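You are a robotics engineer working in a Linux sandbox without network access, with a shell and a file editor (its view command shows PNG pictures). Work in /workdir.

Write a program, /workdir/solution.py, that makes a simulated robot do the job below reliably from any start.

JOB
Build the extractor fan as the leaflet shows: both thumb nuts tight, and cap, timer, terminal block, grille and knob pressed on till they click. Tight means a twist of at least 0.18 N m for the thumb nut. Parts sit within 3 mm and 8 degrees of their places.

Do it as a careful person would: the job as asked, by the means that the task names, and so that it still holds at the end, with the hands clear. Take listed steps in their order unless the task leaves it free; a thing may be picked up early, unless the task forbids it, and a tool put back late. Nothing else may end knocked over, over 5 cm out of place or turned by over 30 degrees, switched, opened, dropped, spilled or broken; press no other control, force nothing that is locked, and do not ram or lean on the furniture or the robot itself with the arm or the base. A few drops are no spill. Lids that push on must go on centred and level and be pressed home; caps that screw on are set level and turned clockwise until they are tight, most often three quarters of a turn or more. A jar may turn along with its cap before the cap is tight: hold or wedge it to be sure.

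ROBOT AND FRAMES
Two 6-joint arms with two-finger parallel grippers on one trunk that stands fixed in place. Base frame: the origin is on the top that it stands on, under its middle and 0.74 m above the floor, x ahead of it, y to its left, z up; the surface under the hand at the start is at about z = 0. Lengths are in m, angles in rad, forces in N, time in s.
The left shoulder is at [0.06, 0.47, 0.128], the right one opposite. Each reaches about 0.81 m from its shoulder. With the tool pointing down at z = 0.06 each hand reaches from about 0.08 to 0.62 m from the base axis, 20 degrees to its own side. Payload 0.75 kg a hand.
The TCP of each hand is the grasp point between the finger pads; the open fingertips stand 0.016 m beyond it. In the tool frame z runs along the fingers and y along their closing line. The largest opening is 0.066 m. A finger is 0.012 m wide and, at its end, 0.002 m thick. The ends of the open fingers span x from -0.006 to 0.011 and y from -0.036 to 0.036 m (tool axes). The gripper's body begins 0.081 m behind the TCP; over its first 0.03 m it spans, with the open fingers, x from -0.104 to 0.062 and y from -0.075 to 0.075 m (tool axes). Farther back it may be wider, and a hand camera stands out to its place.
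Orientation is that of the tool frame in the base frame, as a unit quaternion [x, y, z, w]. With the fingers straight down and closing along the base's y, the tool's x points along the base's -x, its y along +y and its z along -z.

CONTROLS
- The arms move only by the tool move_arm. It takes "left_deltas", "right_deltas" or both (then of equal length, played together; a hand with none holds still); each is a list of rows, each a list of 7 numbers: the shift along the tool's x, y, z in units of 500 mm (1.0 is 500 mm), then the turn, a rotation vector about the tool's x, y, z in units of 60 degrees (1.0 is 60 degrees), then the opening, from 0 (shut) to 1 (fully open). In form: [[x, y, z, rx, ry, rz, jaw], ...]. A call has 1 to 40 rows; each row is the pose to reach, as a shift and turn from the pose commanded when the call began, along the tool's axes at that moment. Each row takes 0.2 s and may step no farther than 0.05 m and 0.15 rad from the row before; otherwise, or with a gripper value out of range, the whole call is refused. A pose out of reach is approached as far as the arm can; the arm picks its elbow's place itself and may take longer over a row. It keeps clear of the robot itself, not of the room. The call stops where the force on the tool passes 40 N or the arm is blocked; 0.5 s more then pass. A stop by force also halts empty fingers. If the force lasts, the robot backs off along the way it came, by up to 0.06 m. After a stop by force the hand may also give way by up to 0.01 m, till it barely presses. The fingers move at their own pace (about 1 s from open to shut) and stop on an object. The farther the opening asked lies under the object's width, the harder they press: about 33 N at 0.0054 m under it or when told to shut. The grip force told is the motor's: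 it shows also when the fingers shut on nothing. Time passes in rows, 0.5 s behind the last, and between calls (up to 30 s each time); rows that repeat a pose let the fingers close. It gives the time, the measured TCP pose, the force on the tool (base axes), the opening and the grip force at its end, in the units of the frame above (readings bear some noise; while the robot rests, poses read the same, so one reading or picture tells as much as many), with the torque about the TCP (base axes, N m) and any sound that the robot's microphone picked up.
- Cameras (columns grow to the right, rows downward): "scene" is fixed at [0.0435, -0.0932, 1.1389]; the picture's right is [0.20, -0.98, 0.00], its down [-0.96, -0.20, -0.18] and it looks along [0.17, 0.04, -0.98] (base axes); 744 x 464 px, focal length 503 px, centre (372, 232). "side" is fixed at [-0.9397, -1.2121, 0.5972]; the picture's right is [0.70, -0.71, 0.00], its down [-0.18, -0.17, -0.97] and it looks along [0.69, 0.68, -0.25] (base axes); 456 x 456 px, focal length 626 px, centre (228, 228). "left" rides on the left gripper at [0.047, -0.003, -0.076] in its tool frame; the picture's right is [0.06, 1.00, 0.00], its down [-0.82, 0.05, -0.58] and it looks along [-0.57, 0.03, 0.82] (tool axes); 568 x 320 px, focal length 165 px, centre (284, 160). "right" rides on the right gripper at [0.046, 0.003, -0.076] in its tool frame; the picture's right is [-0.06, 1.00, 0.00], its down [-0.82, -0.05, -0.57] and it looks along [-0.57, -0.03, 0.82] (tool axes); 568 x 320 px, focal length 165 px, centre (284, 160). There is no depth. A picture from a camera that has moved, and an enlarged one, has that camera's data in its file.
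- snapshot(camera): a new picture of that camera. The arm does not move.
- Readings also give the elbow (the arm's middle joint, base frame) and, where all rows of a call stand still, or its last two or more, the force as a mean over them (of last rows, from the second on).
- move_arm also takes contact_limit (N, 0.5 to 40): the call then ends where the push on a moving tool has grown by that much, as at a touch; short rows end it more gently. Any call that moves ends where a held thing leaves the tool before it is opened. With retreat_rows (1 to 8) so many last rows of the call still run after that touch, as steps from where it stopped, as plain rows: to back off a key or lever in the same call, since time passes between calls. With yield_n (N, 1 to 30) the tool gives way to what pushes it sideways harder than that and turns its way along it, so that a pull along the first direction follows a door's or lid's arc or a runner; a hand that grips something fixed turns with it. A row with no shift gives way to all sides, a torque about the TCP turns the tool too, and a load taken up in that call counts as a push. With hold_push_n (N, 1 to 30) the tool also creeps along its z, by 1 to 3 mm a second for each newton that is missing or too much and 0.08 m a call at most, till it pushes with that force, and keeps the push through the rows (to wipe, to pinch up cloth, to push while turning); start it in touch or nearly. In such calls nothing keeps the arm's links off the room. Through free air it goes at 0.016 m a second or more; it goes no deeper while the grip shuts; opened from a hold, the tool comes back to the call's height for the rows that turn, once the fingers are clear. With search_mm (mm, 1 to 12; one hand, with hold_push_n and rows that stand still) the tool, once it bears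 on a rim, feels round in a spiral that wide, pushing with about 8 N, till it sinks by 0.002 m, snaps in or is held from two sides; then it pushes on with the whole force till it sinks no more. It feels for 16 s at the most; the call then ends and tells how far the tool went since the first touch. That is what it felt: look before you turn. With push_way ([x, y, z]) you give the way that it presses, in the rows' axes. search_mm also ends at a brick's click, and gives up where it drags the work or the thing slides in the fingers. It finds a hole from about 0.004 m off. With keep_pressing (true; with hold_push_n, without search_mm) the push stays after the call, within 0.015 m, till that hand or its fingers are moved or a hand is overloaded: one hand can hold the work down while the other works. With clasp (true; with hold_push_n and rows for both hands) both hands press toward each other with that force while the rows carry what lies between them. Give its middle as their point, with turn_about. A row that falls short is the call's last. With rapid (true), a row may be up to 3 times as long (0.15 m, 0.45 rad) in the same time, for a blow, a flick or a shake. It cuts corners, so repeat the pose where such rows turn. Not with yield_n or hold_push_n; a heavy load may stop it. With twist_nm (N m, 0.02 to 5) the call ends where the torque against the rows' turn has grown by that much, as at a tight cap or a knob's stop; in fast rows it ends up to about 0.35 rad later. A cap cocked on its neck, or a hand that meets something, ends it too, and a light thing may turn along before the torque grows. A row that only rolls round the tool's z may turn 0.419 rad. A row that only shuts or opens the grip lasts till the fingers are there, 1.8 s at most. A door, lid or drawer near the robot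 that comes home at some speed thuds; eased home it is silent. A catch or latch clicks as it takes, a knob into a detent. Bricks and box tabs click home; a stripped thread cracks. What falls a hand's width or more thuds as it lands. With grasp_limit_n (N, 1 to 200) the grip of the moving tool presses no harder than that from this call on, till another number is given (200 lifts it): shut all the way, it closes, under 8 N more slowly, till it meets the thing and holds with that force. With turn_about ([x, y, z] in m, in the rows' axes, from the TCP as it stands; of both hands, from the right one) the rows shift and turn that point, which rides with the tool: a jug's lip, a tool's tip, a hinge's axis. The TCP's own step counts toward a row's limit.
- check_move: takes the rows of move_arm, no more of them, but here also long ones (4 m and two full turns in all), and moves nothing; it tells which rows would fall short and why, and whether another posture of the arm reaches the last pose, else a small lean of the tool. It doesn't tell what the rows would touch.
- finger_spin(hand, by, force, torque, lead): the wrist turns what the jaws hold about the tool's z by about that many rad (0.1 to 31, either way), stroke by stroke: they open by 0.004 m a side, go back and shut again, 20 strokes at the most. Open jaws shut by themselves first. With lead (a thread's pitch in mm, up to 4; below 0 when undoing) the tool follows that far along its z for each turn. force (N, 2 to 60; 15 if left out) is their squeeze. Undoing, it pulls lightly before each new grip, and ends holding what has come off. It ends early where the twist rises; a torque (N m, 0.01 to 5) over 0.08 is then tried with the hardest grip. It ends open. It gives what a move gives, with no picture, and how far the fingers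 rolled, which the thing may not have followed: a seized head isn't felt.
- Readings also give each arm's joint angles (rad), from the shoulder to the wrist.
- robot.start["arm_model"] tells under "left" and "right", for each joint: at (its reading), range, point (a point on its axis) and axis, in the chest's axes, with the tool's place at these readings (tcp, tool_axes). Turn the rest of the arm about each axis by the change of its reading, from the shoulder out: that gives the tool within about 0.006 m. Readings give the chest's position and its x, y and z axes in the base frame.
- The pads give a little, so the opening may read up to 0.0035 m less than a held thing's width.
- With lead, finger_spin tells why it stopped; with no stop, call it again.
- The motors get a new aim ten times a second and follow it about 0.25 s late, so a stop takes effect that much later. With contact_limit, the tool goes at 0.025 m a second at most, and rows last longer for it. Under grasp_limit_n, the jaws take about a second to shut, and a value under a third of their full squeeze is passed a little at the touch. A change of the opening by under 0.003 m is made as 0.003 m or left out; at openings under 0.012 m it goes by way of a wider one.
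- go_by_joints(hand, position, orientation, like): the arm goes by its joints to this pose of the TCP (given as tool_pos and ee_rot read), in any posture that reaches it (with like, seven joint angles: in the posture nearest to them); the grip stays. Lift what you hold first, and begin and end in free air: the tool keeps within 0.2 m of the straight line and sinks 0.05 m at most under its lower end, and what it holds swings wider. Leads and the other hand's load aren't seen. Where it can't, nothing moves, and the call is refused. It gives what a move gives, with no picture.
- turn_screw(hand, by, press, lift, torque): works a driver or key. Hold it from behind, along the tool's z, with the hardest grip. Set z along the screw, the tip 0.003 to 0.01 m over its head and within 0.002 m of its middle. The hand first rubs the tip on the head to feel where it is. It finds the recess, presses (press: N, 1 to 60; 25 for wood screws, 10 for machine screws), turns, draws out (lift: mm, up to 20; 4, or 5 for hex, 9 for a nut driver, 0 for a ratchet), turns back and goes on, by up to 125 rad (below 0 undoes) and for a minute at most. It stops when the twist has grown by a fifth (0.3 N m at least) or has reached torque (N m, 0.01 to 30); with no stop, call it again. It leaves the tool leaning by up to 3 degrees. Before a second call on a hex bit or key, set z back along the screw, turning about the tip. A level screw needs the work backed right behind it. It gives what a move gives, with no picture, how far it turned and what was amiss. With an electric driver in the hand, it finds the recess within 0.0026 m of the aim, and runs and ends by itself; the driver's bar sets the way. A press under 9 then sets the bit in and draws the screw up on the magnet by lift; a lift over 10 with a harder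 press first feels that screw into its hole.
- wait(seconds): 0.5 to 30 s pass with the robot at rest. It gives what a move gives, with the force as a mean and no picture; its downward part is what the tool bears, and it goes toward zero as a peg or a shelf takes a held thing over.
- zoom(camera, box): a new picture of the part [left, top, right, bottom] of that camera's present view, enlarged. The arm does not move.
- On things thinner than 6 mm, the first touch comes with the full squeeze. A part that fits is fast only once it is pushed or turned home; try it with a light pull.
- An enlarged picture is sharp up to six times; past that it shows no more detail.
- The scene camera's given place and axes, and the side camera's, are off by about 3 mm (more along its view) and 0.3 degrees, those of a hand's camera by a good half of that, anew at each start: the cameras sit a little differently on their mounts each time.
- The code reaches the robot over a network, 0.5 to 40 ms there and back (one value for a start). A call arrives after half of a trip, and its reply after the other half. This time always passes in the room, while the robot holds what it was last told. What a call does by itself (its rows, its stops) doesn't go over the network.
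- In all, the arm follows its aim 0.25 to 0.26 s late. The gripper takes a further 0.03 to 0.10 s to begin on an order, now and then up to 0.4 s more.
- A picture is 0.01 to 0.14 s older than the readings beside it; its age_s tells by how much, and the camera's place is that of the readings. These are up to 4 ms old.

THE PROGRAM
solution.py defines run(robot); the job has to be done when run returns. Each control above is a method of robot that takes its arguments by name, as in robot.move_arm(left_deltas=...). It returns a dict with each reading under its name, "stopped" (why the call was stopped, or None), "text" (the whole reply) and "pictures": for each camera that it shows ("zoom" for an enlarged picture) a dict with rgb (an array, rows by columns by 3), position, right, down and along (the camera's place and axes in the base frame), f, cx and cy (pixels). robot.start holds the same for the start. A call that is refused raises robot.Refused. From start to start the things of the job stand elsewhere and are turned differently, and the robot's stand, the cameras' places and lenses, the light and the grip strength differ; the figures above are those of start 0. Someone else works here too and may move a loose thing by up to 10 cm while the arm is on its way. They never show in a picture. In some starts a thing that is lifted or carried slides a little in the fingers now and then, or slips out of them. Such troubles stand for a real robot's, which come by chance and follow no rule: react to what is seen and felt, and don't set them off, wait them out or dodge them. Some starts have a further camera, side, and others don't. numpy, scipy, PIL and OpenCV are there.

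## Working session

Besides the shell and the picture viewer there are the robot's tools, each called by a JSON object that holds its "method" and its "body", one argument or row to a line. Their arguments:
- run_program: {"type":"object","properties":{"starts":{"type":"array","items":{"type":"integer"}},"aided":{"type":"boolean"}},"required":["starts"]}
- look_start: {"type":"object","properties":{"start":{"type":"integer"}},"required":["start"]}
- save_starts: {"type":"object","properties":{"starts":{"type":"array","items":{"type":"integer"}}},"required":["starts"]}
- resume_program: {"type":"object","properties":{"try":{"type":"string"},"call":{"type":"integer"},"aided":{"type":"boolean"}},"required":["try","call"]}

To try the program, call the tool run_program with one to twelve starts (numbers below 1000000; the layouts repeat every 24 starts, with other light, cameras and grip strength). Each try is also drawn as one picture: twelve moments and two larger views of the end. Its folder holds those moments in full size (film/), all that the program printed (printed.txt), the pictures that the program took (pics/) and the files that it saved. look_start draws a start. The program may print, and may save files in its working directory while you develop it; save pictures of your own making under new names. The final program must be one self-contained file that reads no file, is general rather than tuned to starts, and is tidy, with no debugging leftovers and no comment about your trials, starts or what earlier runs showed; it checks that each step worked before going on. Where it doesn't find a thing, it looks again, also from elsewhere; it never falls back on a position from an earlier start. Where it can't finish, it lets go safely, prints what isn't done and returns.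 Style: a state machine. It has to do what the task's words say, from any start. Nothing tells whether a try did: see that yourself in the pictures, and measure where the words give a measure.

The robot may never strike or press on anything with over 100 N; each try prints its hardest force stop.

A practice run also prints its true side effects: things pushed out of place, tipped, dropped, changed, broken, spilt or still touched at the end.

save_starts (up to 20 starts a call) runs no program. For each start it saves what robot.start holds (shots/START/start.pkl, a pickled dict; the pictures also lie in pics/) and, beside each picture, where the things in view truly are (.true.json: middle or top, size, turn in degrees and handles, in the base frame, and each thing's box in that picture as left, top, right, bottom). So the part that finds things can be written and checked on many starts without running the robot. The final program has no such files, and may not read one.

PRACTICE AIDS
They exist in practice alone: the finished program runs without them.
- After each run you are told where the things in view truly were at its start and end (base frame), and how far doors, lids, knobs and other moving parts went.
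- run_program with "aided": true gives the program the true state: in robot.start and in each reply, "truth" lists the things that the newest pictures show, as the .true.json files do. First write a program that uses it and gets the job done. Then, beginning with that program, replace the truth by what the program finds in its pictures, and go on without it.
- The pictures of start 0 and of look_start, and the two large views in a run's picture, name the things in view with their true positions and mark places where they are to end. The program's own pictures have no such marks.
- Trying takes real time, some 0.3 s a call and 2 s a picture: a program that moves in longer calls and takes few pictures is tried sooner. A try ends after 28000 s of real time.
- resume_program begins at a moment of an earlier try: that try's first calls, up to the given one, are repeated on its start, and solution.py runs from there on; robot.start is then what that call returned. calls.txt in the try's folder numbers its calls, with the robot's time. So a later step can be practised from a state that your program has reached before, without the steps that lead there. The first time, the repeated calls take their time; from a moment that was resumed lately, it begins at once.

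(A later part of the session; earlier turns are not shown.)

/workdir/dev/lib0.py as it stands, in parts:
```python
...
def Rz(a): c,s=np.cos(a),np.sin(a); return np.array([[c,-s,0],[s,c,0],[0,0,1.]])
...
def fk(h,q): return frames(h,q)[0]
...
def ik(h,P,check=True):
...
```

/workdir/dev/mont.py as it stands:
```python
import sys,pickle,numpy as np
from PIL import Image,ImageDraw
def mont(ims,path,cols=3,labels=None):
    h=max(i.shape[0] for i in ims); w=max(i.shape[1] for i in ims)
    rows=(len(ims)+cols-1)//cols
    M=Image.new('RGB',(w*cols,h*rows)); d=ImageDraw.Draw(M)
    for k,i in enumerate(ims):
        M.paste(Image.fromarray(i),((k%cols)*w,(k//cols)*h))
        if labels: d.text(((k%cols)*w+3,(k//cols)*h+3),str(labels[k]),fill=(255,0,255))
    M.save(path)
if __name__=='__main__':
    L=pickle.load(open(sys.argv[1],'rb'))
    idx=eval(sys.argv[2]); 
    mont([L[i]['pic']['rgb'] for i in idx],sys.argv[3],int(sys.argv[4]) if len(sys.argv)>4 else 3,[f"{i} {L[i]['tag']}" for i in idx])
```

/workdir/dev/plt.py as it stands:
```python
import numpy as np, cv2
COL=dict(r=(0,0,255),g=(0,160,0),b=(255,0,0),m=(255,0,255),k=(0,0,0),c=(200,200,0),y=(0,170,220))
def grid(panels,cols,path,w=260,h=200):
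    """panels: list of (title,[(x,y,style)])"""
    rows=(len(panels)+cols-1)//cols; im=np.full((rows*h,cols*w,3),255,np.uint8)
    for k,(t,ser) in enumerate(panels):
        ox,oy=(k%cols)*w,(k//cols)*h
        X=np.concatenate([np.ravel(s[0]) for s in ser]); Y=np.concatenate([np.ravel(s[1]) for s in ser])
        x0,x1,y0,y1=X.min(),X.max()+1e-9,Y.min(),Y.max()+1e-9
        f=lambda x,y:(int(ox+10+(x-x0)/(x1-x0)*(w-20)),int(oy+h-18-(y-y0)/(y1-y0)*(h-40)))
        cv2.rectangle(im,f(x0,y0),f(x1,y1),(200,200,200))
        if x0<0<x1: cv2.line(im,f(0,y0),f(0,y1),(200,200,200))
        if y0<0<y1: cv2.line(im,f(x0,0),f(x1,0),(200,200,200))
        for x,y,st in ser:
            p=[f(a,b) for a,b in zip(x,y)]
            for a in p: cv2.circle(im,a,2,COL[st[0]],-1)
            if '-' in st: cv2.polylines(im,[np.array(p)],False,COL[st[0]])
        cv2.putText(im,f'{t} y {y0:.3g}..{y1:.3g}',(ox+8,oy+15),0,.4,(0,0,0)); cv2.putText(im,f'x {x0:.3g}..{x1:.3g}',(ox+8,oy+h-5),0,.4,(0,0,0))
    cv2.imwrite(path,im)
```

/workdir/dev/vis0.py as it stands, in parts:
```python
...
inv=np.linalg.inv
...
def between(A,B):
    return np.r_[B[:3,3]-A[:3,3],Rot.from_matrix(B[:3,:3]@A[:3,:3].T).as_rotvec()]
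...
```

{"method": "run_program", "body": {
  "starts": [0,3],
  "aided": true
}}

```text
start 0: the program ran to its end; ended at 73 s after 73 calls; force stops 0; side effects: none; picture: runs/008_start0/film.png
truly, at the start (base frame, m): fan back plate middle [0.322, 0.075, 0.04], turned 5.0 degrees; fan motor middle [0.426, 0.293, 0.03], turned 31.0 degrees; impeller middle [0.403, 0.413, 0.014], turned -90.0 degrees; capacitor middle [0.168, 0.257, 0.019], turned 132.0 degrees; fan hood middle [0.396, -0.184, 0.047], turned -95.0 degrees; filter pad middle [0.249, -0.237, 0.013], turned -95.0 degrees; spinner cap middle [0.33, 0.251, 0.011], turned 60.0 degrees; timer module middle [0.315, 0.317, 0.017], turned -70.0 degrees; terminal block middle [0.258, 0.25, 0.012], turned -20.0 degrees; thumb nut middle [0.15, -0.171, 0.008], turned 99.0 degrees; thumb nut middle [0.224, -0.176, 0.012], turned -31.0 degrees; round grille middle [0.279, 0.421, 0.022], turned -90.0 degrees; timer knob middle [0.196, 0.423, 0.007], turned 125.0 degrees; purple face cloth middle [0.347, -0.433, 0.018], its own corners [[0.353, -0.424, 0.003], [0.462, -0.379, 0.003], [0.301, -0.505, 0.003], [0.203, -0.389, 0.004]], 34% lying open; bathroom cleaner spray middle [0.437, -0.722, 0.25], turned -8.0 degrees; green parts tray middle [0.345, 0.355, 0.006], turned -90.0 degrees
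truly, at the end (base frame, m): fan back plate middle [0.322, 0.075, 0.04], turned 5.0 degrees; fan motor middle [0.426, 0.293, 0.03], turned 31.0 degrees; impeller middle [0.403, 0.413, 0.014], turned -90.0 degrees; capacitor middle [0.168, 0.257, 0.019], turned 132.0 degrees; fan hood middle [0.396, -0.184, 0.047], turned -95.0 degrees; filter pad middle [0.249, -0.237, 0.013], turned -95.0 degrees; spinner cap middle [0.33, 0.251, 0.011], turned 60.0 degrees; timer module middle [0.315, 0.317, 0.017], turned -70.0 degrees; terminal block middle [0.258, 0.25, 0.012], turned -20.0 degrees; thumb nut middle [0.15, -0.171, 0.008], turned 99.0 degrees; thumb nut middle [0.224, -0.176, 0.012], turned -31.0 degrees; round grille middle [0.279, 0.421, 0.022], turned -90.0 degrees; timer knob middle [0.196, 0.423, 0.007], turned 125.0 degrees; purple face cloth middle [0.347, -0.433, 0.018], its own corners [[0.353, -0.424, 0.003], [0.462, -0.379, 0.003], [0.301, -0.505, 0.003], [0.203, -0.389, 0.004]], 34% lying open; bathroom cleaner spray middle [0.437, -0.722, 0.25], turned -8.0 degrees; sanitiser spray middle [0.308, -0.731, 0.25], turned -5.0 degrees
t: 73.5
left_tool_pos: [0.3145, 0.093, 0.1384]
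left_ee_rot: [0.423, 0.906, 0.008, -0.014]
left_contact_force: [-4.2, 4.9, -0.9]
left_mean force: [-3.47, 5.07, -0.77]
left_torque: [-0.16, -0.08, 0.0]
left_opening: 0.066
left_finger_force: 0.1
left_joint angles: [0.976, 0.374, 0.0, 1.356, 0.002, 1.443, 0.103]
left_elbow: [0.152, 0.333, 0.3856]
right_tool_pos: [0.3956, -0.469, 0.2032]
right_ee_rot: [-0.002, 1.0, 0.002, -0.006]
right_contact_force: [-0.3, 0.3, -0.4]
right_mean force: [0.18, 0.27, -0.16]
right_torque: [-0.02, -0.01, 0.02]
right_opening: 0.066
right_finger_force: 0.0
right_joint angles: [0.0, -0.066, 0.0, 1.733, 0.003, 1.489, -0.003]
right_elbow: [0.099, -0.47, 0.4309]
chest position: [-0.0, -0.0, 0.1282]
chest axes: [[1.0, 0.0, 0.0], [0.0, 1.0, 0.0], [0.0, 0.0, 1.0]]

start 3: the program ran to its end; ended at 71 s after 73 calls; force stops 0; side effects: none; picture: runs/008_start3/film.png
truly, at the start (base frame, m): fan back plate middle [0.264, 0.093, 0.04], turned -156.0 degrees; fan motor middle [0.414, 0.3, 0.03], turned -94.0 degrees; impeller middle [0.406, 0.434, 0.014], turned -94.0 degrees; capacitor middle [0.168, 0.351, 0.019], turned 52.0 degrees; fan hood middle [0.409, -0.171, 0.047], turned -90.0 degrees; filter pad middle [0.267, -0.236, 0.013], turned -90.0 degrees; spinner cap middle [0.363, 0.354, 0.011], turned -94.0 degrees; timer module middle [0.305, 0.303, 0.017], turned -68.0 degrees; terminal block middle [0.169, 0.284, 0.008], turned -37.0 degrees; thumb nut middle [0.179, -0.072, 0.008], turned -89.0 degrees; thumb nut middle [0.189, -0.149, 0.008], turned -49.0 degrees; round grille middle [0.283, 0.45, 0.022], turned -94.0 degrees; timer knob middle [0.313, 0.362, 0.011], turned -94.0 degrees; purple face cloth middle [0.347, -0.433, 0.018], its own corners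 [[0.353, -0.424, 0.003], [0.462, -0.379, 0.003], [0.301, -0.505, 0.003], [0.203, -0.389, 0.004]], 34% lying open; bathroom cleaner spray middle [0.437, -0.722, 0.25], turned -8.0 degrees; sanitiser spray middle [0.308, -0.731, 0.25], turned -5.0 degrees
truly, at the end (base frame, m): fan back plate middle [0.264, 0.093, 0.04], turned -156.0 degrees; fan motor middle [0.414, 0.3, 0.03], turned -94.0 degrees; impeller middle [0.406, 0.434, 0.014], turned -94.0 degrees; capacitor middle [0.168, 0.351, 0.019], turned 52.0 degrees; fan hood middle [0.409, -0.171, 0.047], turned -90.0 degrees; filter pad middle [0.267, -0.236, 0.013], turned -90.0 degrees; spinner cap middle [0.363, 0.354, 0.011], turned -94.0 degrees; timer module middle [0.305, 0.303, 0.017], turned -68.0 degrees; terminal block middle [0.169, 0.284, 0.008], turned -37.0 degrees; thumb nut middle [0.179, -0.072, 0.008], turned -89.0 degrees; thumb nut middle [0.189, -0.149, 0.008], turned -49.0 degrees; round grille middle [0.283, 0.45, 0.022], turned -94.0 degrees; timer knob middle [0.313, 0.362, 0.011], turned -94.0 degrees; purple face cloth middle [0.347, -0.433, 0.018], its own corners [[0.353, -0.424, 0.003], [0.462, -0.379, 0.003], [0.301, -0.505, 0.003], [0.203, -0.389, 0.004]], 34% lying open; bathroom cleaner spray middle [0.437, -0.722, 0.25], turned -8.0 degrees; sanitiser spray middle [0.308, -0.731, 0.25], turned -5.0 degrees
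t: 71.3
left_tool_pos: [0.314, 0.0952, 0.1414]
left_ee_rot: [0.423, 0.906, 0.006, -0.013]
left_contact_force: [-3.2, 5.2, -0.7]
left_mean force: [-3.31, 5.13, -0.79]
left_torque: [-0.04, -0.09, -0.03]
left_opening: 0.066
left_finger_force: 0.0
left_joint angles: [0.974, 0.361, 0.0, 1.365, 0.003, 1.443, 0.099]
left_elbow: [0.151, 0.336, 0.3881]
right_tool_pos: [0.3957, -0.4698, 0.2034]
right_ee_rot: [0.002, 1.0, 0.001, -0.005]
right_contact_force: [0.6, 0.1, 0.8]
right_mean force: [-0.09, 0.02, -0.03]
right_torque: [0.0, 0.01, -0.02]
right_opening: 0.066
right_finger_force: 0.2
right_joint angles: [0.0, -0.066, 0.0, 1.733, 0.002, 1.487, 0.002]
right_elbow: [0.0991, -0.4701, 0.431]
chest position: [0.0002, -0.0002, 0.128]
chest axes: [[1.0, 0.0, 0.0], [0.0, 1.0, 0.0], [0.0, 0.0, 1.0]]
```

```bash
cd /workdir/dev; cat > t6.py <<'EOF'
from lib0 import *
from plt import grid
PN=[]
for s in(0,3):
    C=pickle.load(open(f'../runs/008_start{s}/calls.pkl','rb'))
    q=np.array([ik('left',c['read'],False) for c in C]); qc=np.array([c['qc'] for c in C]); t=np.array([c['t'] for c in C]); q0=qc[0]
    for j in range(6): PN.append((f'{s} j{j}',[((qc[:52,j]-q0[j])*1e3,(q[:52,j]-q0[j])*1e3,'b-')]))
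    for j in range(6): PN.append((f'{s} j{j} e',[(t,(q[:,j]-qc[:,j])*1e3,'r-')]))
    for k in range(50,len(C)): print(C[k]['tag'],t[k],((q-qc)[k]*1e3).round(1),C[k]['F'][:3])
grid(PN,6,'/tmp/a.png',280,220)
EOF
python3 t6.py
```

```text
step 40.3 [  0.4   3.4   2.7 -16.7   1.3   2.5] [-4.6  6.  -2.8]
step 41.0 [ -0.3   2.    2.2 -17.2   2.4  -1. ] [0.1 1.5 1.2]
wait 42.0 [  1.    1.4   3.4 -17.2   1.7   0.3] [-0.9  1.1  1.1]
wait 43.1 [  1.    1.5   3.7 -17.2   1.4   0.4] [-0.1  1.4  1.1]
wait 44.1 [  1.1   1.8   3.5 -17.2   1.3   0.5] [-0.2  1.9  1.1]
wait 45.1 [  1.3   1.7   4.  -17.2   0.9   0.7] [-0.1  1.1  0.3]
wait 48.7 [  1.5   2.4   3.6 -17.2   0.6   0.9] [0.  1.3 0.6]
wait 52.2 [  1.9   3.8   2.  -17.1   0.7   1.2] [0.  1.1 0.5]
wait 55.8 [  2.2   4.    2.4 -17.1   0.1   1.5] [-1.4  1.5  0.1]
wait 59.3 [  2.5   4.2   2.5 -17.1  -0.1   1.8] [0.3 0.9 0. ]
jump 60.0 [  7.8  27.3  -9.2 -12.3   3.9  15.3] [  7.5 -10.2   1.3]
same 60.8 [  7.5  26.8  -7.8 -12.3   3.   13.3] [ 6.7 -9.3  0.9]
same 61.5 [  7.4  26.4  -7.6 -12.3   3.1  13.2] [ 6.2 -9.1  1.8]
same 62.2 [  7.4  26.   -6.9 -12.3   2.9  13.2] [  5.7 -10.1   1.1]
same 63.0 [  7.4  25.9  -7.1 -12.3   3.2  13.2] [ 5.5 -8.7  2.4]
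same 63.7 [  7.3  25.6  -7.  -12.3   3.4  13.1] [ 7.3 -8.2  0.9]
same 64.5 [  7.3  25.6  -7.  -12.3   3.4  13.1] [ 6.2 -8.7  1. ]
jump 65.3 [  3.3   3.3   9.2 -14.7  -9.7   2.3] [-4.8  8.2 -2.2]
sleep 67.4 [  2.5   6.4   3.8 -12.6  -4.    3.9] [-5.1  8.2 -2.4]
sleep 69.4 [  2.6   7.1   2.4 -12.6  -3.2   3.9] [-4.   6.1 -1.6]
sleep 71.4 [  3.3   8.3   0.2 -14.3  -1.2   2.2] [-3.3  6.9 -0.4]
sleep 73.5 [  3.4   8.1   0.8 -14.3  -1.6   2.4] [-4.2  4.9 -0.9]
step 38.8 [ -1.   -2.    5.6 -16.    1.1   2.8] [-2.8  6.1  0. ]
step 39.5 [  1.3  -3.8   7.9 -17.4  -2.1   5.2] [-5.3  6.7 -0.2]
wait 40.5 [  1.4  -3.5   7.5 -17.4  -1.9   5.3] [-4.2  6.   0. ]
wait 41.5 [  1.7  -2.9   6.6 -17.4  -1.6   5.5] [-4.4  4.7 -0.1]
wait 42.5 [  1.6  -2.4   5.9 -17.4  -1.4   3.7] [-4.   4.6 -0.6]
wait 43.5 [  1.7  -2.1   5.7 -17.4  -1.5   3.8] [-3.1  5.4 -0.9]
wait 47.0 [  1.1  -1.2   4.3 -15.7  -2.1   2.9] [-2.3  4.4  0.4]
wait 50.6 [  1.5  -0.3   3.2 -15.7  -1.9   3.3] [-1.9  3.5  0.1]
wait 54.1 [  1.7   0.3   2.6 -15.7  -1.9   3.5] [-1.3  2.9 -0.4]
wait 57.6 [  1.7   0.5   3.1 -15.7  -2.5   3.5] [-2.1  2.3 -0.2]
jump 58.3 [ 1.5 25.9 -7.6 -4.8  8.5  6.1] [  7.2 -10.6   2.2]
same 59.0 [ 1.7 24.3 -4.1 -5.8  4.9  6.5] [  8.5 -11.3   0.5]
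same 59.7 [ 1.7 23.8 -3.4 -5.8  4.6  6.5] [  7.4 -10.4   1.3]
same 60.4 [ 1.7 23.7 -3.6 -5.8  4.9  6.5] [  7.4 -10.8   1.5]
same 61.1 [ 1.6 23.5 -3.2 -5.8  4.8  6.4] [ 6.5 -9.4  1.4]
same 61.9 [ 1.8 23.2 -3.1 -5.8  5.   6.6] [ 7.2 -8.5  0.4]
same 62.6 [ 1.6 22.9 -3.  -5.8  5.2  6.4] [ 7. -8.  1.]
jump 63.3 [  1.   -7.7  16.1 -14.7  -5.6   0. ] [-6.2  8.  -3.3]
sleep 65.3 [  0.3  -6.1  13.6 -12.   -4.   -1.1] [-4.8  6.7 -1.5]
sleep 67.3 [  0.6  -4.9  10.7 -12.   -2.4  -0.8] [-4.8  6.5 -0.6]
sleep 69.3 [  0.7  -4.1   9.5 -12.   -1.9  -0.7] [-3.7  5.2 -0.9]
sleep 71.3 [  0.6  -3.6   8.8 -12.   -1.7  -0.8] [-3.2  5.2 -0.7]
```

View /tmp/a.png

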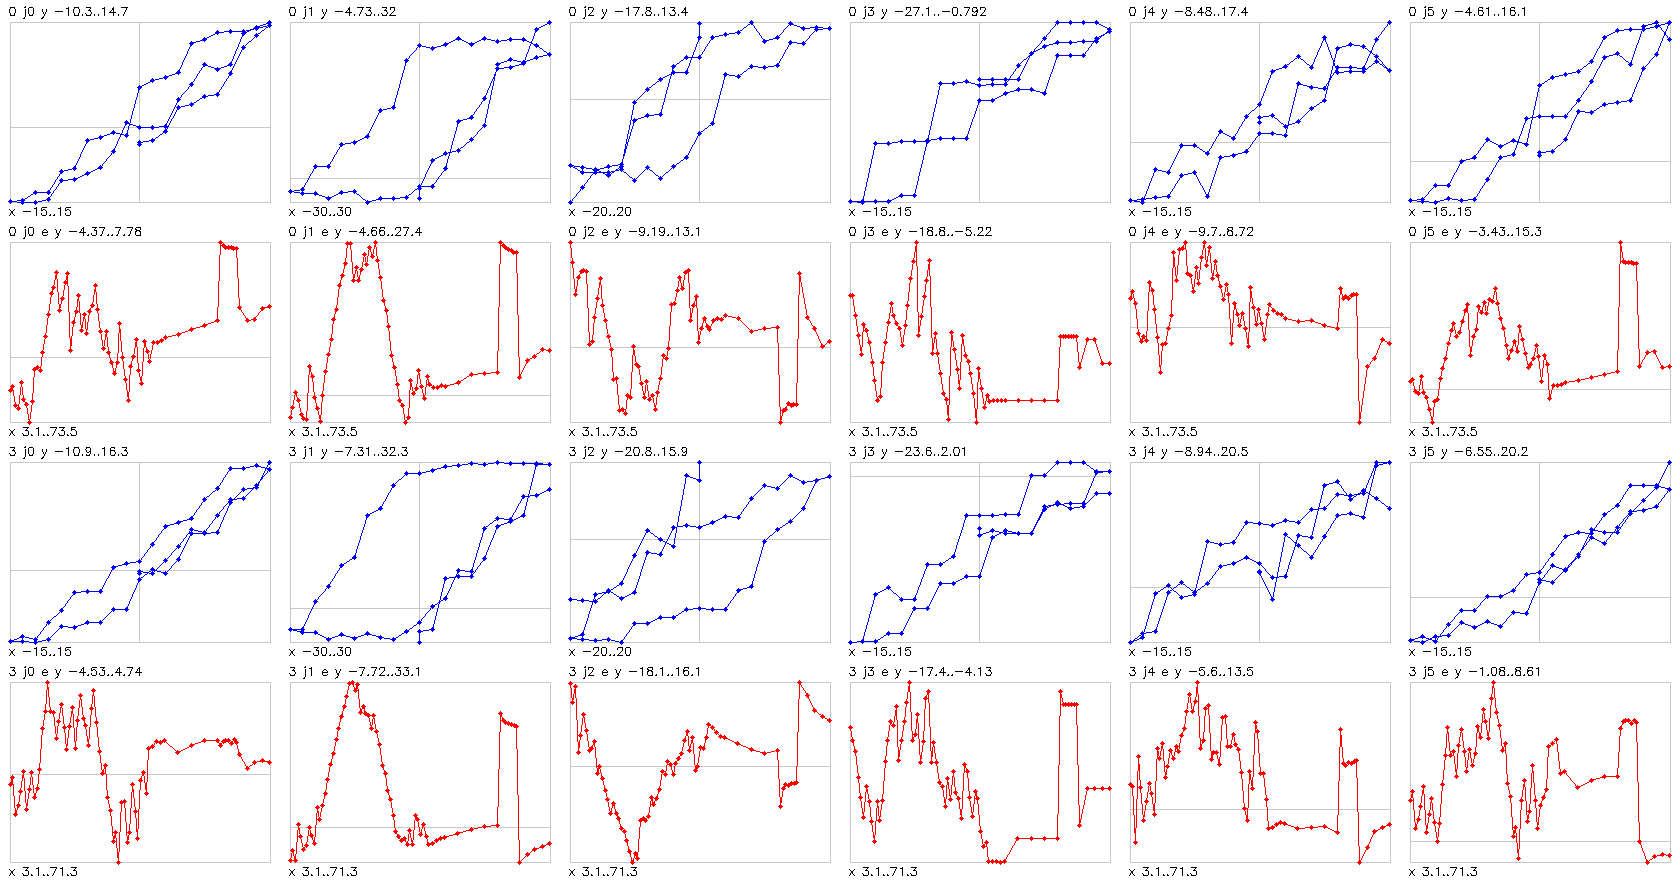

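```bash
cd /workdir/dev; cat > t6.py <<'EOF'
from geo import *
from lib0 import *
for s in(0,3):
    D=[d for d in pickle.load(open(f'/tmp/cal{s}.pkl','rb')) if d['h']=='left']
    m=[inv(d['read'])@d['cam'] for d in D]
    print(np.std([between(m[0],x) for x in m],0)*1e3)
C=pickle.load(open(f'../runs/008_start3/calls.pkl','rb'))
for c in C[:34]:
    e=between(fk('left',c['qc']),c['read']); R=Rz(c['qc'][0])
    print(c['t'],(R@e[:3]*1e3).round(1),(R@e[3:]*1e3).round(0),np.degrees(c['q']-c['qc']).round(2))
EOF
python3 t6.py; head -c 900 ../runs/008_start3/calls.txt
```

```text
[0.205  0.2263 0.1657 1.3545 1.288  0.8663]
[0.2321 0.3005 0.1583 1.077  0.8031 0.8251]
3.1 [-4.5  1.7 -1.4] [ 7. 11.  2.] [-0.01 -0.45  0.97 -0.4   0.08  0.08]
3.8 [-3.5  1.8 -1.3] [8. 9. 2.] [-0.01 -0.23  0.8  -0.4   0.08  0.08]
4.5 [-3.1  2.8 -1.1] [9. 4. 1.] [-0.1  -0.34  0.8  -0.49 -0.12 -0.01]
5.2 [-1.8  2.9 -1.1] [11.  9.  1.] [-0.07  0.    0.29 -0.57  0.19  0.02]
5.9 [-2.   2.9 -0.9] [13.  6.  1.] [-0.04 -0.05  0.34 -0.66  0.1   0.05]
6.6 [-2.3  2.7 -0.7] [14.  4.  1.] [ 0.04 -0.11  0.46 -0.74  0.02  0.08]
7.3 [-1.9  3.2 -0.3] [12.  4.  1.] [-0.04 -0.23  0.46 -0.72 -0.07  0.05]
8.1 [-1.3  2.9 -0.9] [13.  6.  0.] [-0.01  0.    0.17 -0.8   0.13  0.08]
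8.8 [-1.2  2.8 -0.2] [14.  3.  0.] [ 0.01 -0.05  0.17 -0.77  0.05  0.11]
9.5 [-1.1  3.7  0.1] [16.  1. -0.] [-0.07 -0.11  0.29 -0.86 -0.04  0.02]
10.2 [-0.9  2.9 -1.7] [13. 10. -1.] [-0.1   0.29  0.   -0.77  0.39 -0.01]
10.9 [-1.1  2.8 -0.8] [14.  7. -1.] [ 0.04  0.12  0.   -0.86  0.3   0.02]
11.6 [-0.8  1.5 -1.6] [13. 10. -1.] [ 0.13  0.29 -0.11 -0.77  0.39  0.22]
12.3 [ 0.5  0.5 -2.3] [10.  7. -0.] [ 0.21  0.46 -0.23 -0.69  0.19  0.31]
13.0 [ 0.8 -0.5 -3.1] [9. 9. 0.] [ 0.3   0.63 -0.34 -0.6   0.16  0.4 ]
13.8 [ 1.1 -0.1 -3.9] [ 7. 12.  0.] [ 0.27  0.81 -0.46 -0.52  0.25  0.25]
14.5 [ 0.9  0.  -5.6] [ 7. 15.  1.] [ 0.19  0.98 -0.34 -0.43  0.22  0.28]
15.2 [ 1.2  0.3 -6.4] [ 6. 18.  1.] [ 0.16  1.15 -0.46 -0.34  0.3   0.14]
15.9 [ 1.5  0.7 -7.3] [10. 19.  1.] [ 0.13  1.32 -0.46 -0.54  0.39  0.22]
16.6 [ 1.7  0.  -8. ] [ 9. 21.  1.] [ 0.21  1.49 -0.57 -0.46  0.48  0.31]
17.3 [ 1.7  0.3 -8.8] [ 7. 24.  1.] [ 0.13  1.61 -0.69 -0.37  0.56  0.22]
18.0 [ 1.8  0.5 -9.4] [ 6. 26.  2.] [ 0.1   1.78 -0.8  -0.29  0.65  0.08]
18.7 [  2.1  -0.3 -10.1] [ 4. 29.  2.] [ 0.19  1.95 -0.92 -0.2   0.73  0.17]
19.4 [ 2.9  0.1 -9.6] [ 8. 25. -0.] [ 0.16  1.89 -1.03 -0.52  0.53  0.25]
20.2 [ 2.3  1.  -9.2] [ 8. 26.  2.] [ 0.07  1.78 -0.86 -0.43  0.62  0.17]
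20.9 [ 2.2  0.  -9.5] [ 7. 29.  3.] [ 0.16  1.84 -0.97 -0.34  0.71  0.25]
21.6 [ 1.8  0.2 -8.8] [10. 22.  0.] [ 0.24  1.61 -0.57 -0.54  0.39  0.34]
22.3 [ 1.5  0.4 -9.5] [ 9. 25.  3.] [ 0.1   1.61 -0.63 -0.46  0.48  0.31]
23.0 [ 0.9 -0.1 -8.6] [ 5. 26.  3.] [ 0.19  1.44 -0.51 -0.37  0.56  0.4 ]
23.7 [ 0.7  0.3 -8.7] [ 5. 27.  4.] [ 0.1   1.44 -0.46 -0.29  0.53  0.31]
24.4 [ 0.9  0.5 -8.3] [10. 22.  3.] [ 0.19  1.38 -0.34 -0.54  0.33  0.28]
25.1 [ 1.2 -0.2 -9.3] [ 8. 24.  3.] [ 0.27  1.49 -0.34 -0.46  0.3   0.37]
25.9 [ 0.8  0.8 -8. ] [10. 22.  3.] [ 0.19  1.32 -0.23 -0.54  0.22  0.28]
26.6 [ 0.5  1.8 -7.2] [11. 19.  4.] [ 0.1   1.04 -0.11 -0.63  0.13  0.31]
1 1.6 s move_arm
2 3.1 s move_arm
3 3.8 s move_arm
4 4.5 s move_arm
5 5.2 s move_arm
6 5.9 s move_arm
7 6.6 s move_arm
8 7.3 s move_arm
9 8.1 s move_arm
10 8.8 s move_arm
11 9.5 s move_arm
12 10.2 s move_arm
13 10.9 s move_arm
14 11.6 s move_arm
15 12.3 s move_arm
16 13.0 s move_arm
17 13.8 s move_arm
18 14.5 s move_arm
19 15.2 s move_arm
20 15.9 s move_arm
21 16.6 s move_arm
22 17.3 s move_arm
23 18.0 s move_arm
24 18.7 s move_arm
25 19.4 s move_arm
26 20.2 s move_arm
27 20.9 s move_arm
28 21.6 s move_arm
29 22.3 s move_arm
30 23.0 s move_arm
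31 23.7 s move_arm
32 24.4 s move_arm
33 25.1 s move_arm
34 25.9 s move_arm
35 26.6 s move_arm
36 27.3 s move_arm
37 28.1 s move_arm
38 28.8 s move_arm
39 29.5 s move_arm
40 30.2 s move_arm
41 30.9 s move_arm
42 31.6 s move_arm
43 32.4 s move_arm
44 33.1 s move_arm
45 33.8 s move_arm
46 34.5 s move_arm
47 35.2 s move_arm
48 35.9 s move_arm
49 36.6 
```

```bash
cd /workdir; cat dev/e1.py; python3 dev/mont.py runs/005_start5/log.pkl 'range(19,50,2)' /tmp/a.png 3
```

```text
def run(robot):
    L=Arm(robot,'left'); R=Arm(robot,'right')
    tr={t['name']:np.array(t['centre']) for t in robot.start['truth']}
    sc=robot.start['pictures']['scene']
    for n,c in tr.items():
        if n in('fan back plate','fan hood'): L.shot('scene '+n,boxat(sc,c,3.5),'scene')
    c=tr['fan back plate']
    for yaw,pitch,z,off in [(0,0,.13,-.0),(-50,0,.13,-.0),(-90,0,.13,-.0),(-135,0,.13,-.0),(60,0,.13,-.0),(-50,-30,.12,-.08),(-50,25,.13,.04),(-90,30,.13,.04)]:
        o=Rz(np.radians(yaw))@[off,0,0]
        L.go(pose([c[0]+o[0],c[1]+o[1],z],yaw,pitch)); L.rows([L.qc]*2)
        p=L.shot('plate'); L.shot('platez',boxat(p,c-[0,0,.03],1.8))
    L.go(pose([.3,.3,.16],0))
    for n in ['fan motor','impeller','spinner cap','timer module','terminal block','round grille','timer knob','capacitor']:
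        c=tr[n]
        for pitch,d in((0,[.0,0,.06]),(-25,[-.04,0,.05])):
            if L.go(pose(c+d,0,pitch)) is None: continue
            L.rows([L.qc]*2)
            p=L.shot(n); L.shot(n+'z',boxat(p,c,2.5 if n in('impeller','round grille') else 4))
        L.go(pose(c+[0,0,.1],0))
    L.go(pose([.3,.4,.2],0))
    c=tr['fan hood']
    for yaw,pitch,z,off in [(0,0,.17,.0),(50,0,.17,.0),(90,0,.17,.0),(50,-35,.12,-.1),(0,-35,.13,-.12)]:
        o=Rz(np.radians(yaw))@[off,0,0]
        R.go(pose([c[0]+o[0],c[1]+o[1],z],yaw,pitch)); R.rows([R.qc]*2)
        p=R.shot('hood'); R.shot('hoodz',boxat(p,c+[0,0,.02],1.8))
    for n in ['filter pad','thumb nut']:
        c=tr[n]
        R.go(pose([c[0],c[1],c[2]+.12],60))
        R.go(pose([c[0],c[1],c[2]+.06],60)); R.rows([R.qc]*2)
        p=R.shot(n); R.shot(n+'z',boxat(p,c,3))
    # look at the other gripper
    R.go(pose([.3,-.2,.2],60))
    R.go(pose([.3,-.08,.25],90,-55))
    for yaw,jaw in [(0,1),(-90,1),(-90,0),(-45,0.3)]:
        L.go(pose([.3,.12,.16],yaw),jaw=jaw); L.rows([L.qc]*6); R.rows([R.qc])
        R.shot('grip'); R.shot('gripz',[142,0,426,160]); L.shot('own')
    save()
```

View /tmp/a.png

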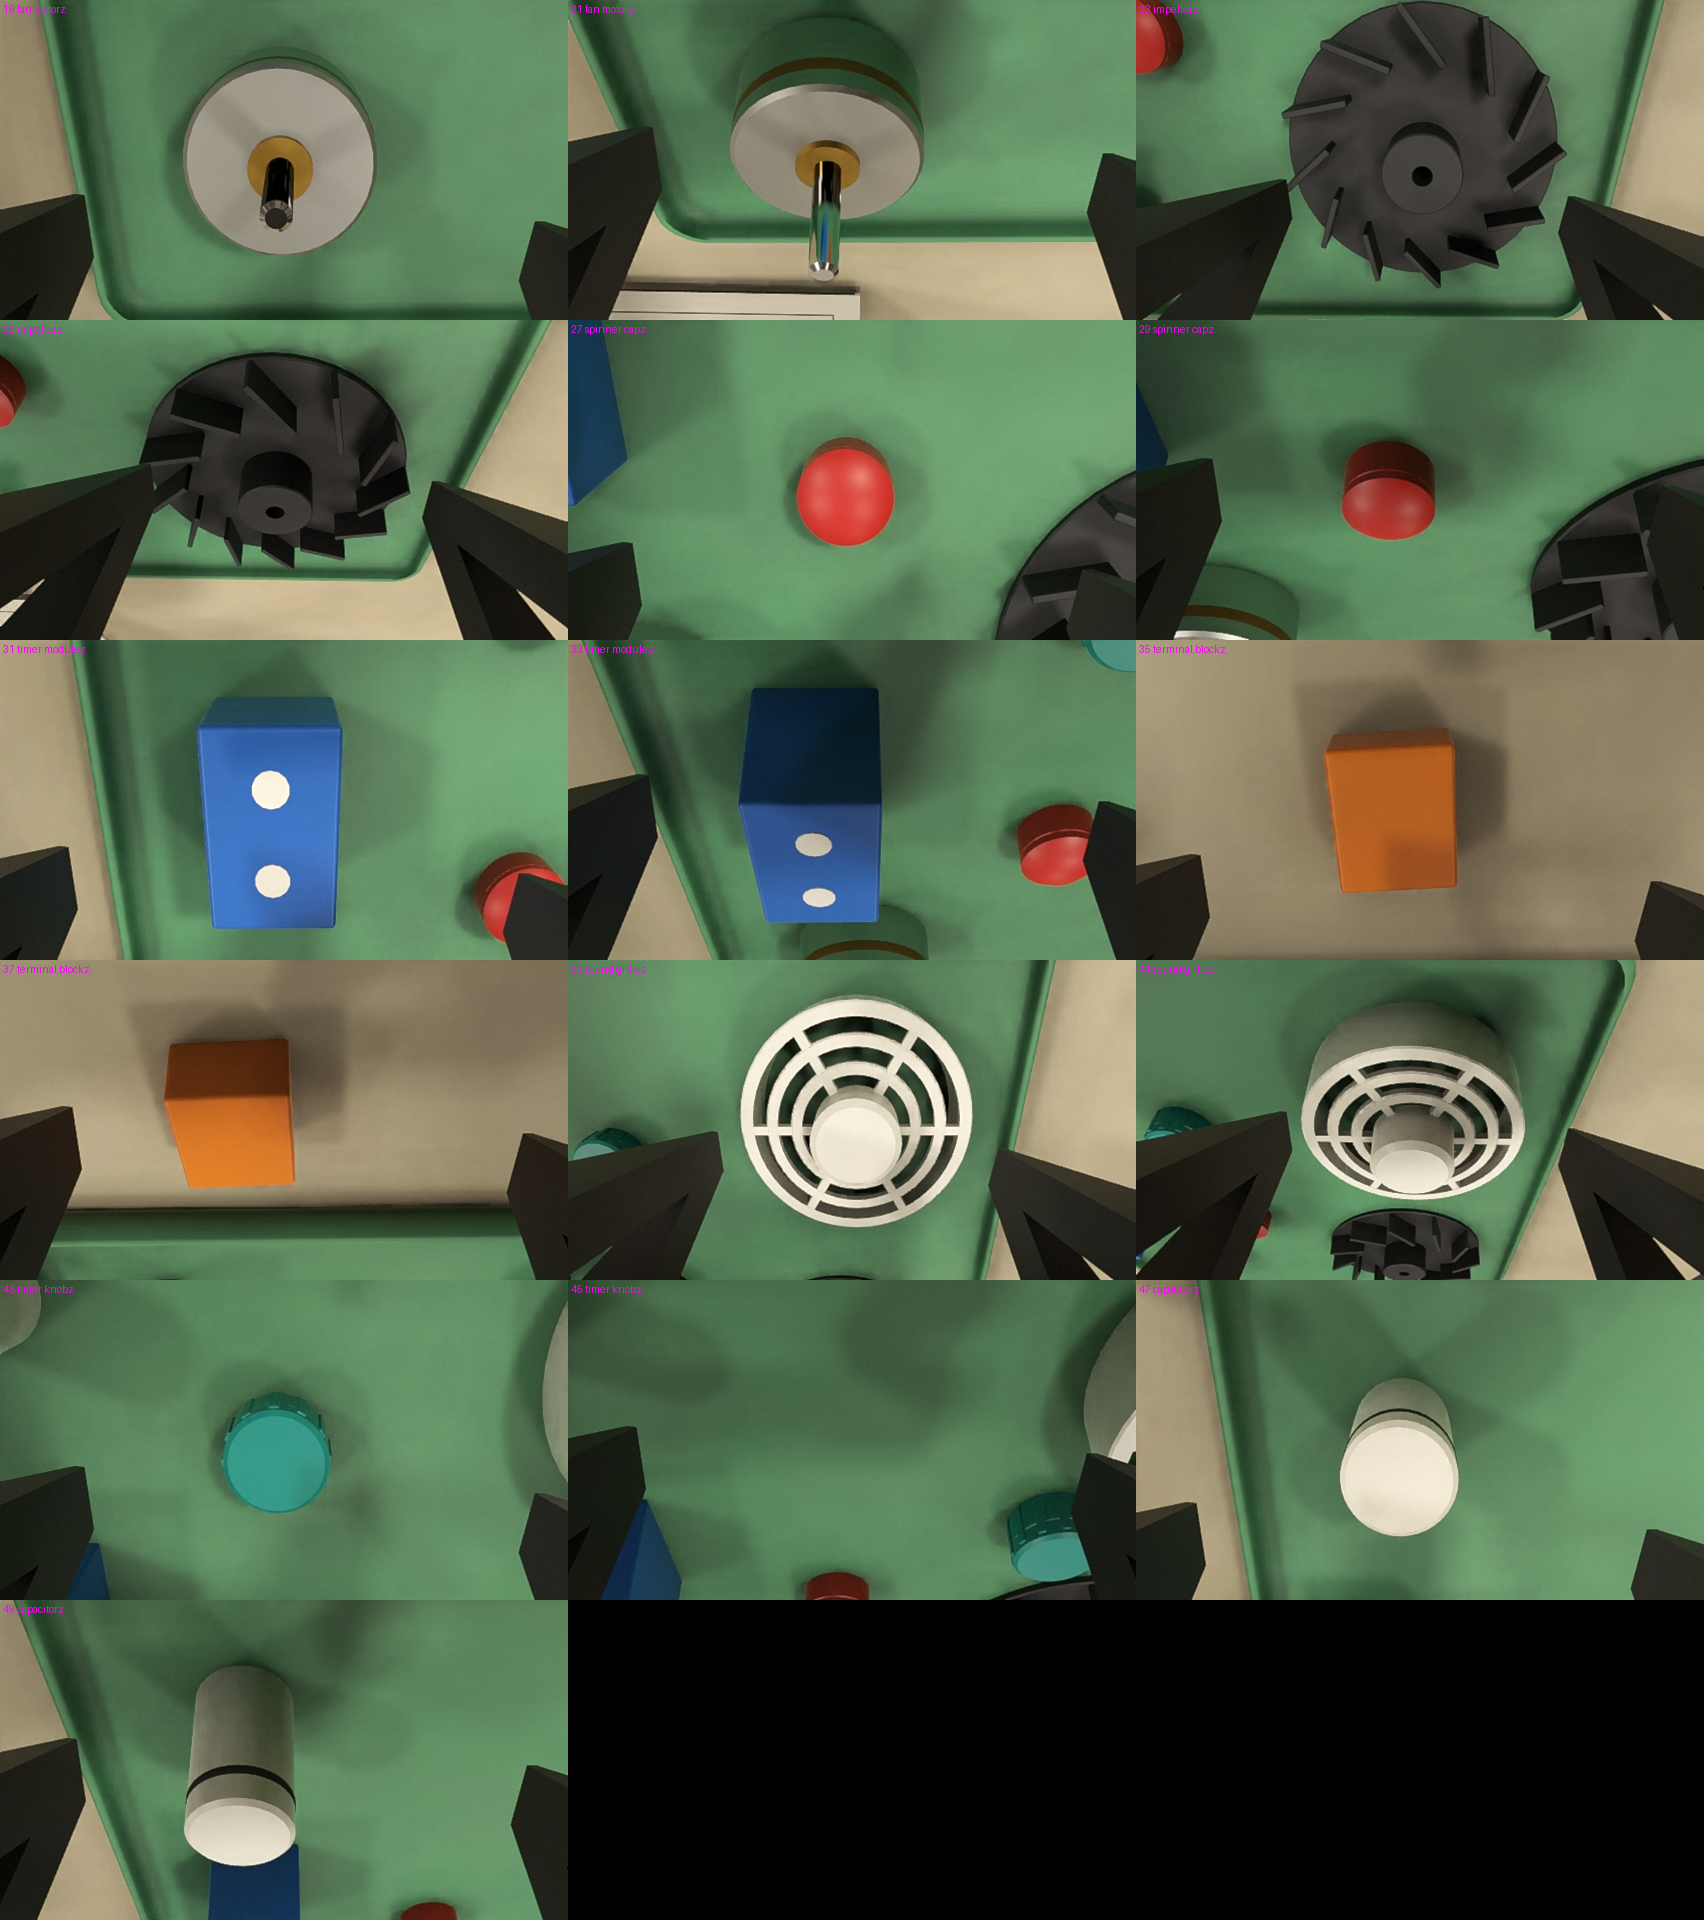

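```bash
cd /workdir; python3 dev/mont.py runs/005_start5/log.pkl '[51,53,55,57,59,61,63]+list(range(64,76))' /tmp/a.png 3
```

```text
(no output)
```

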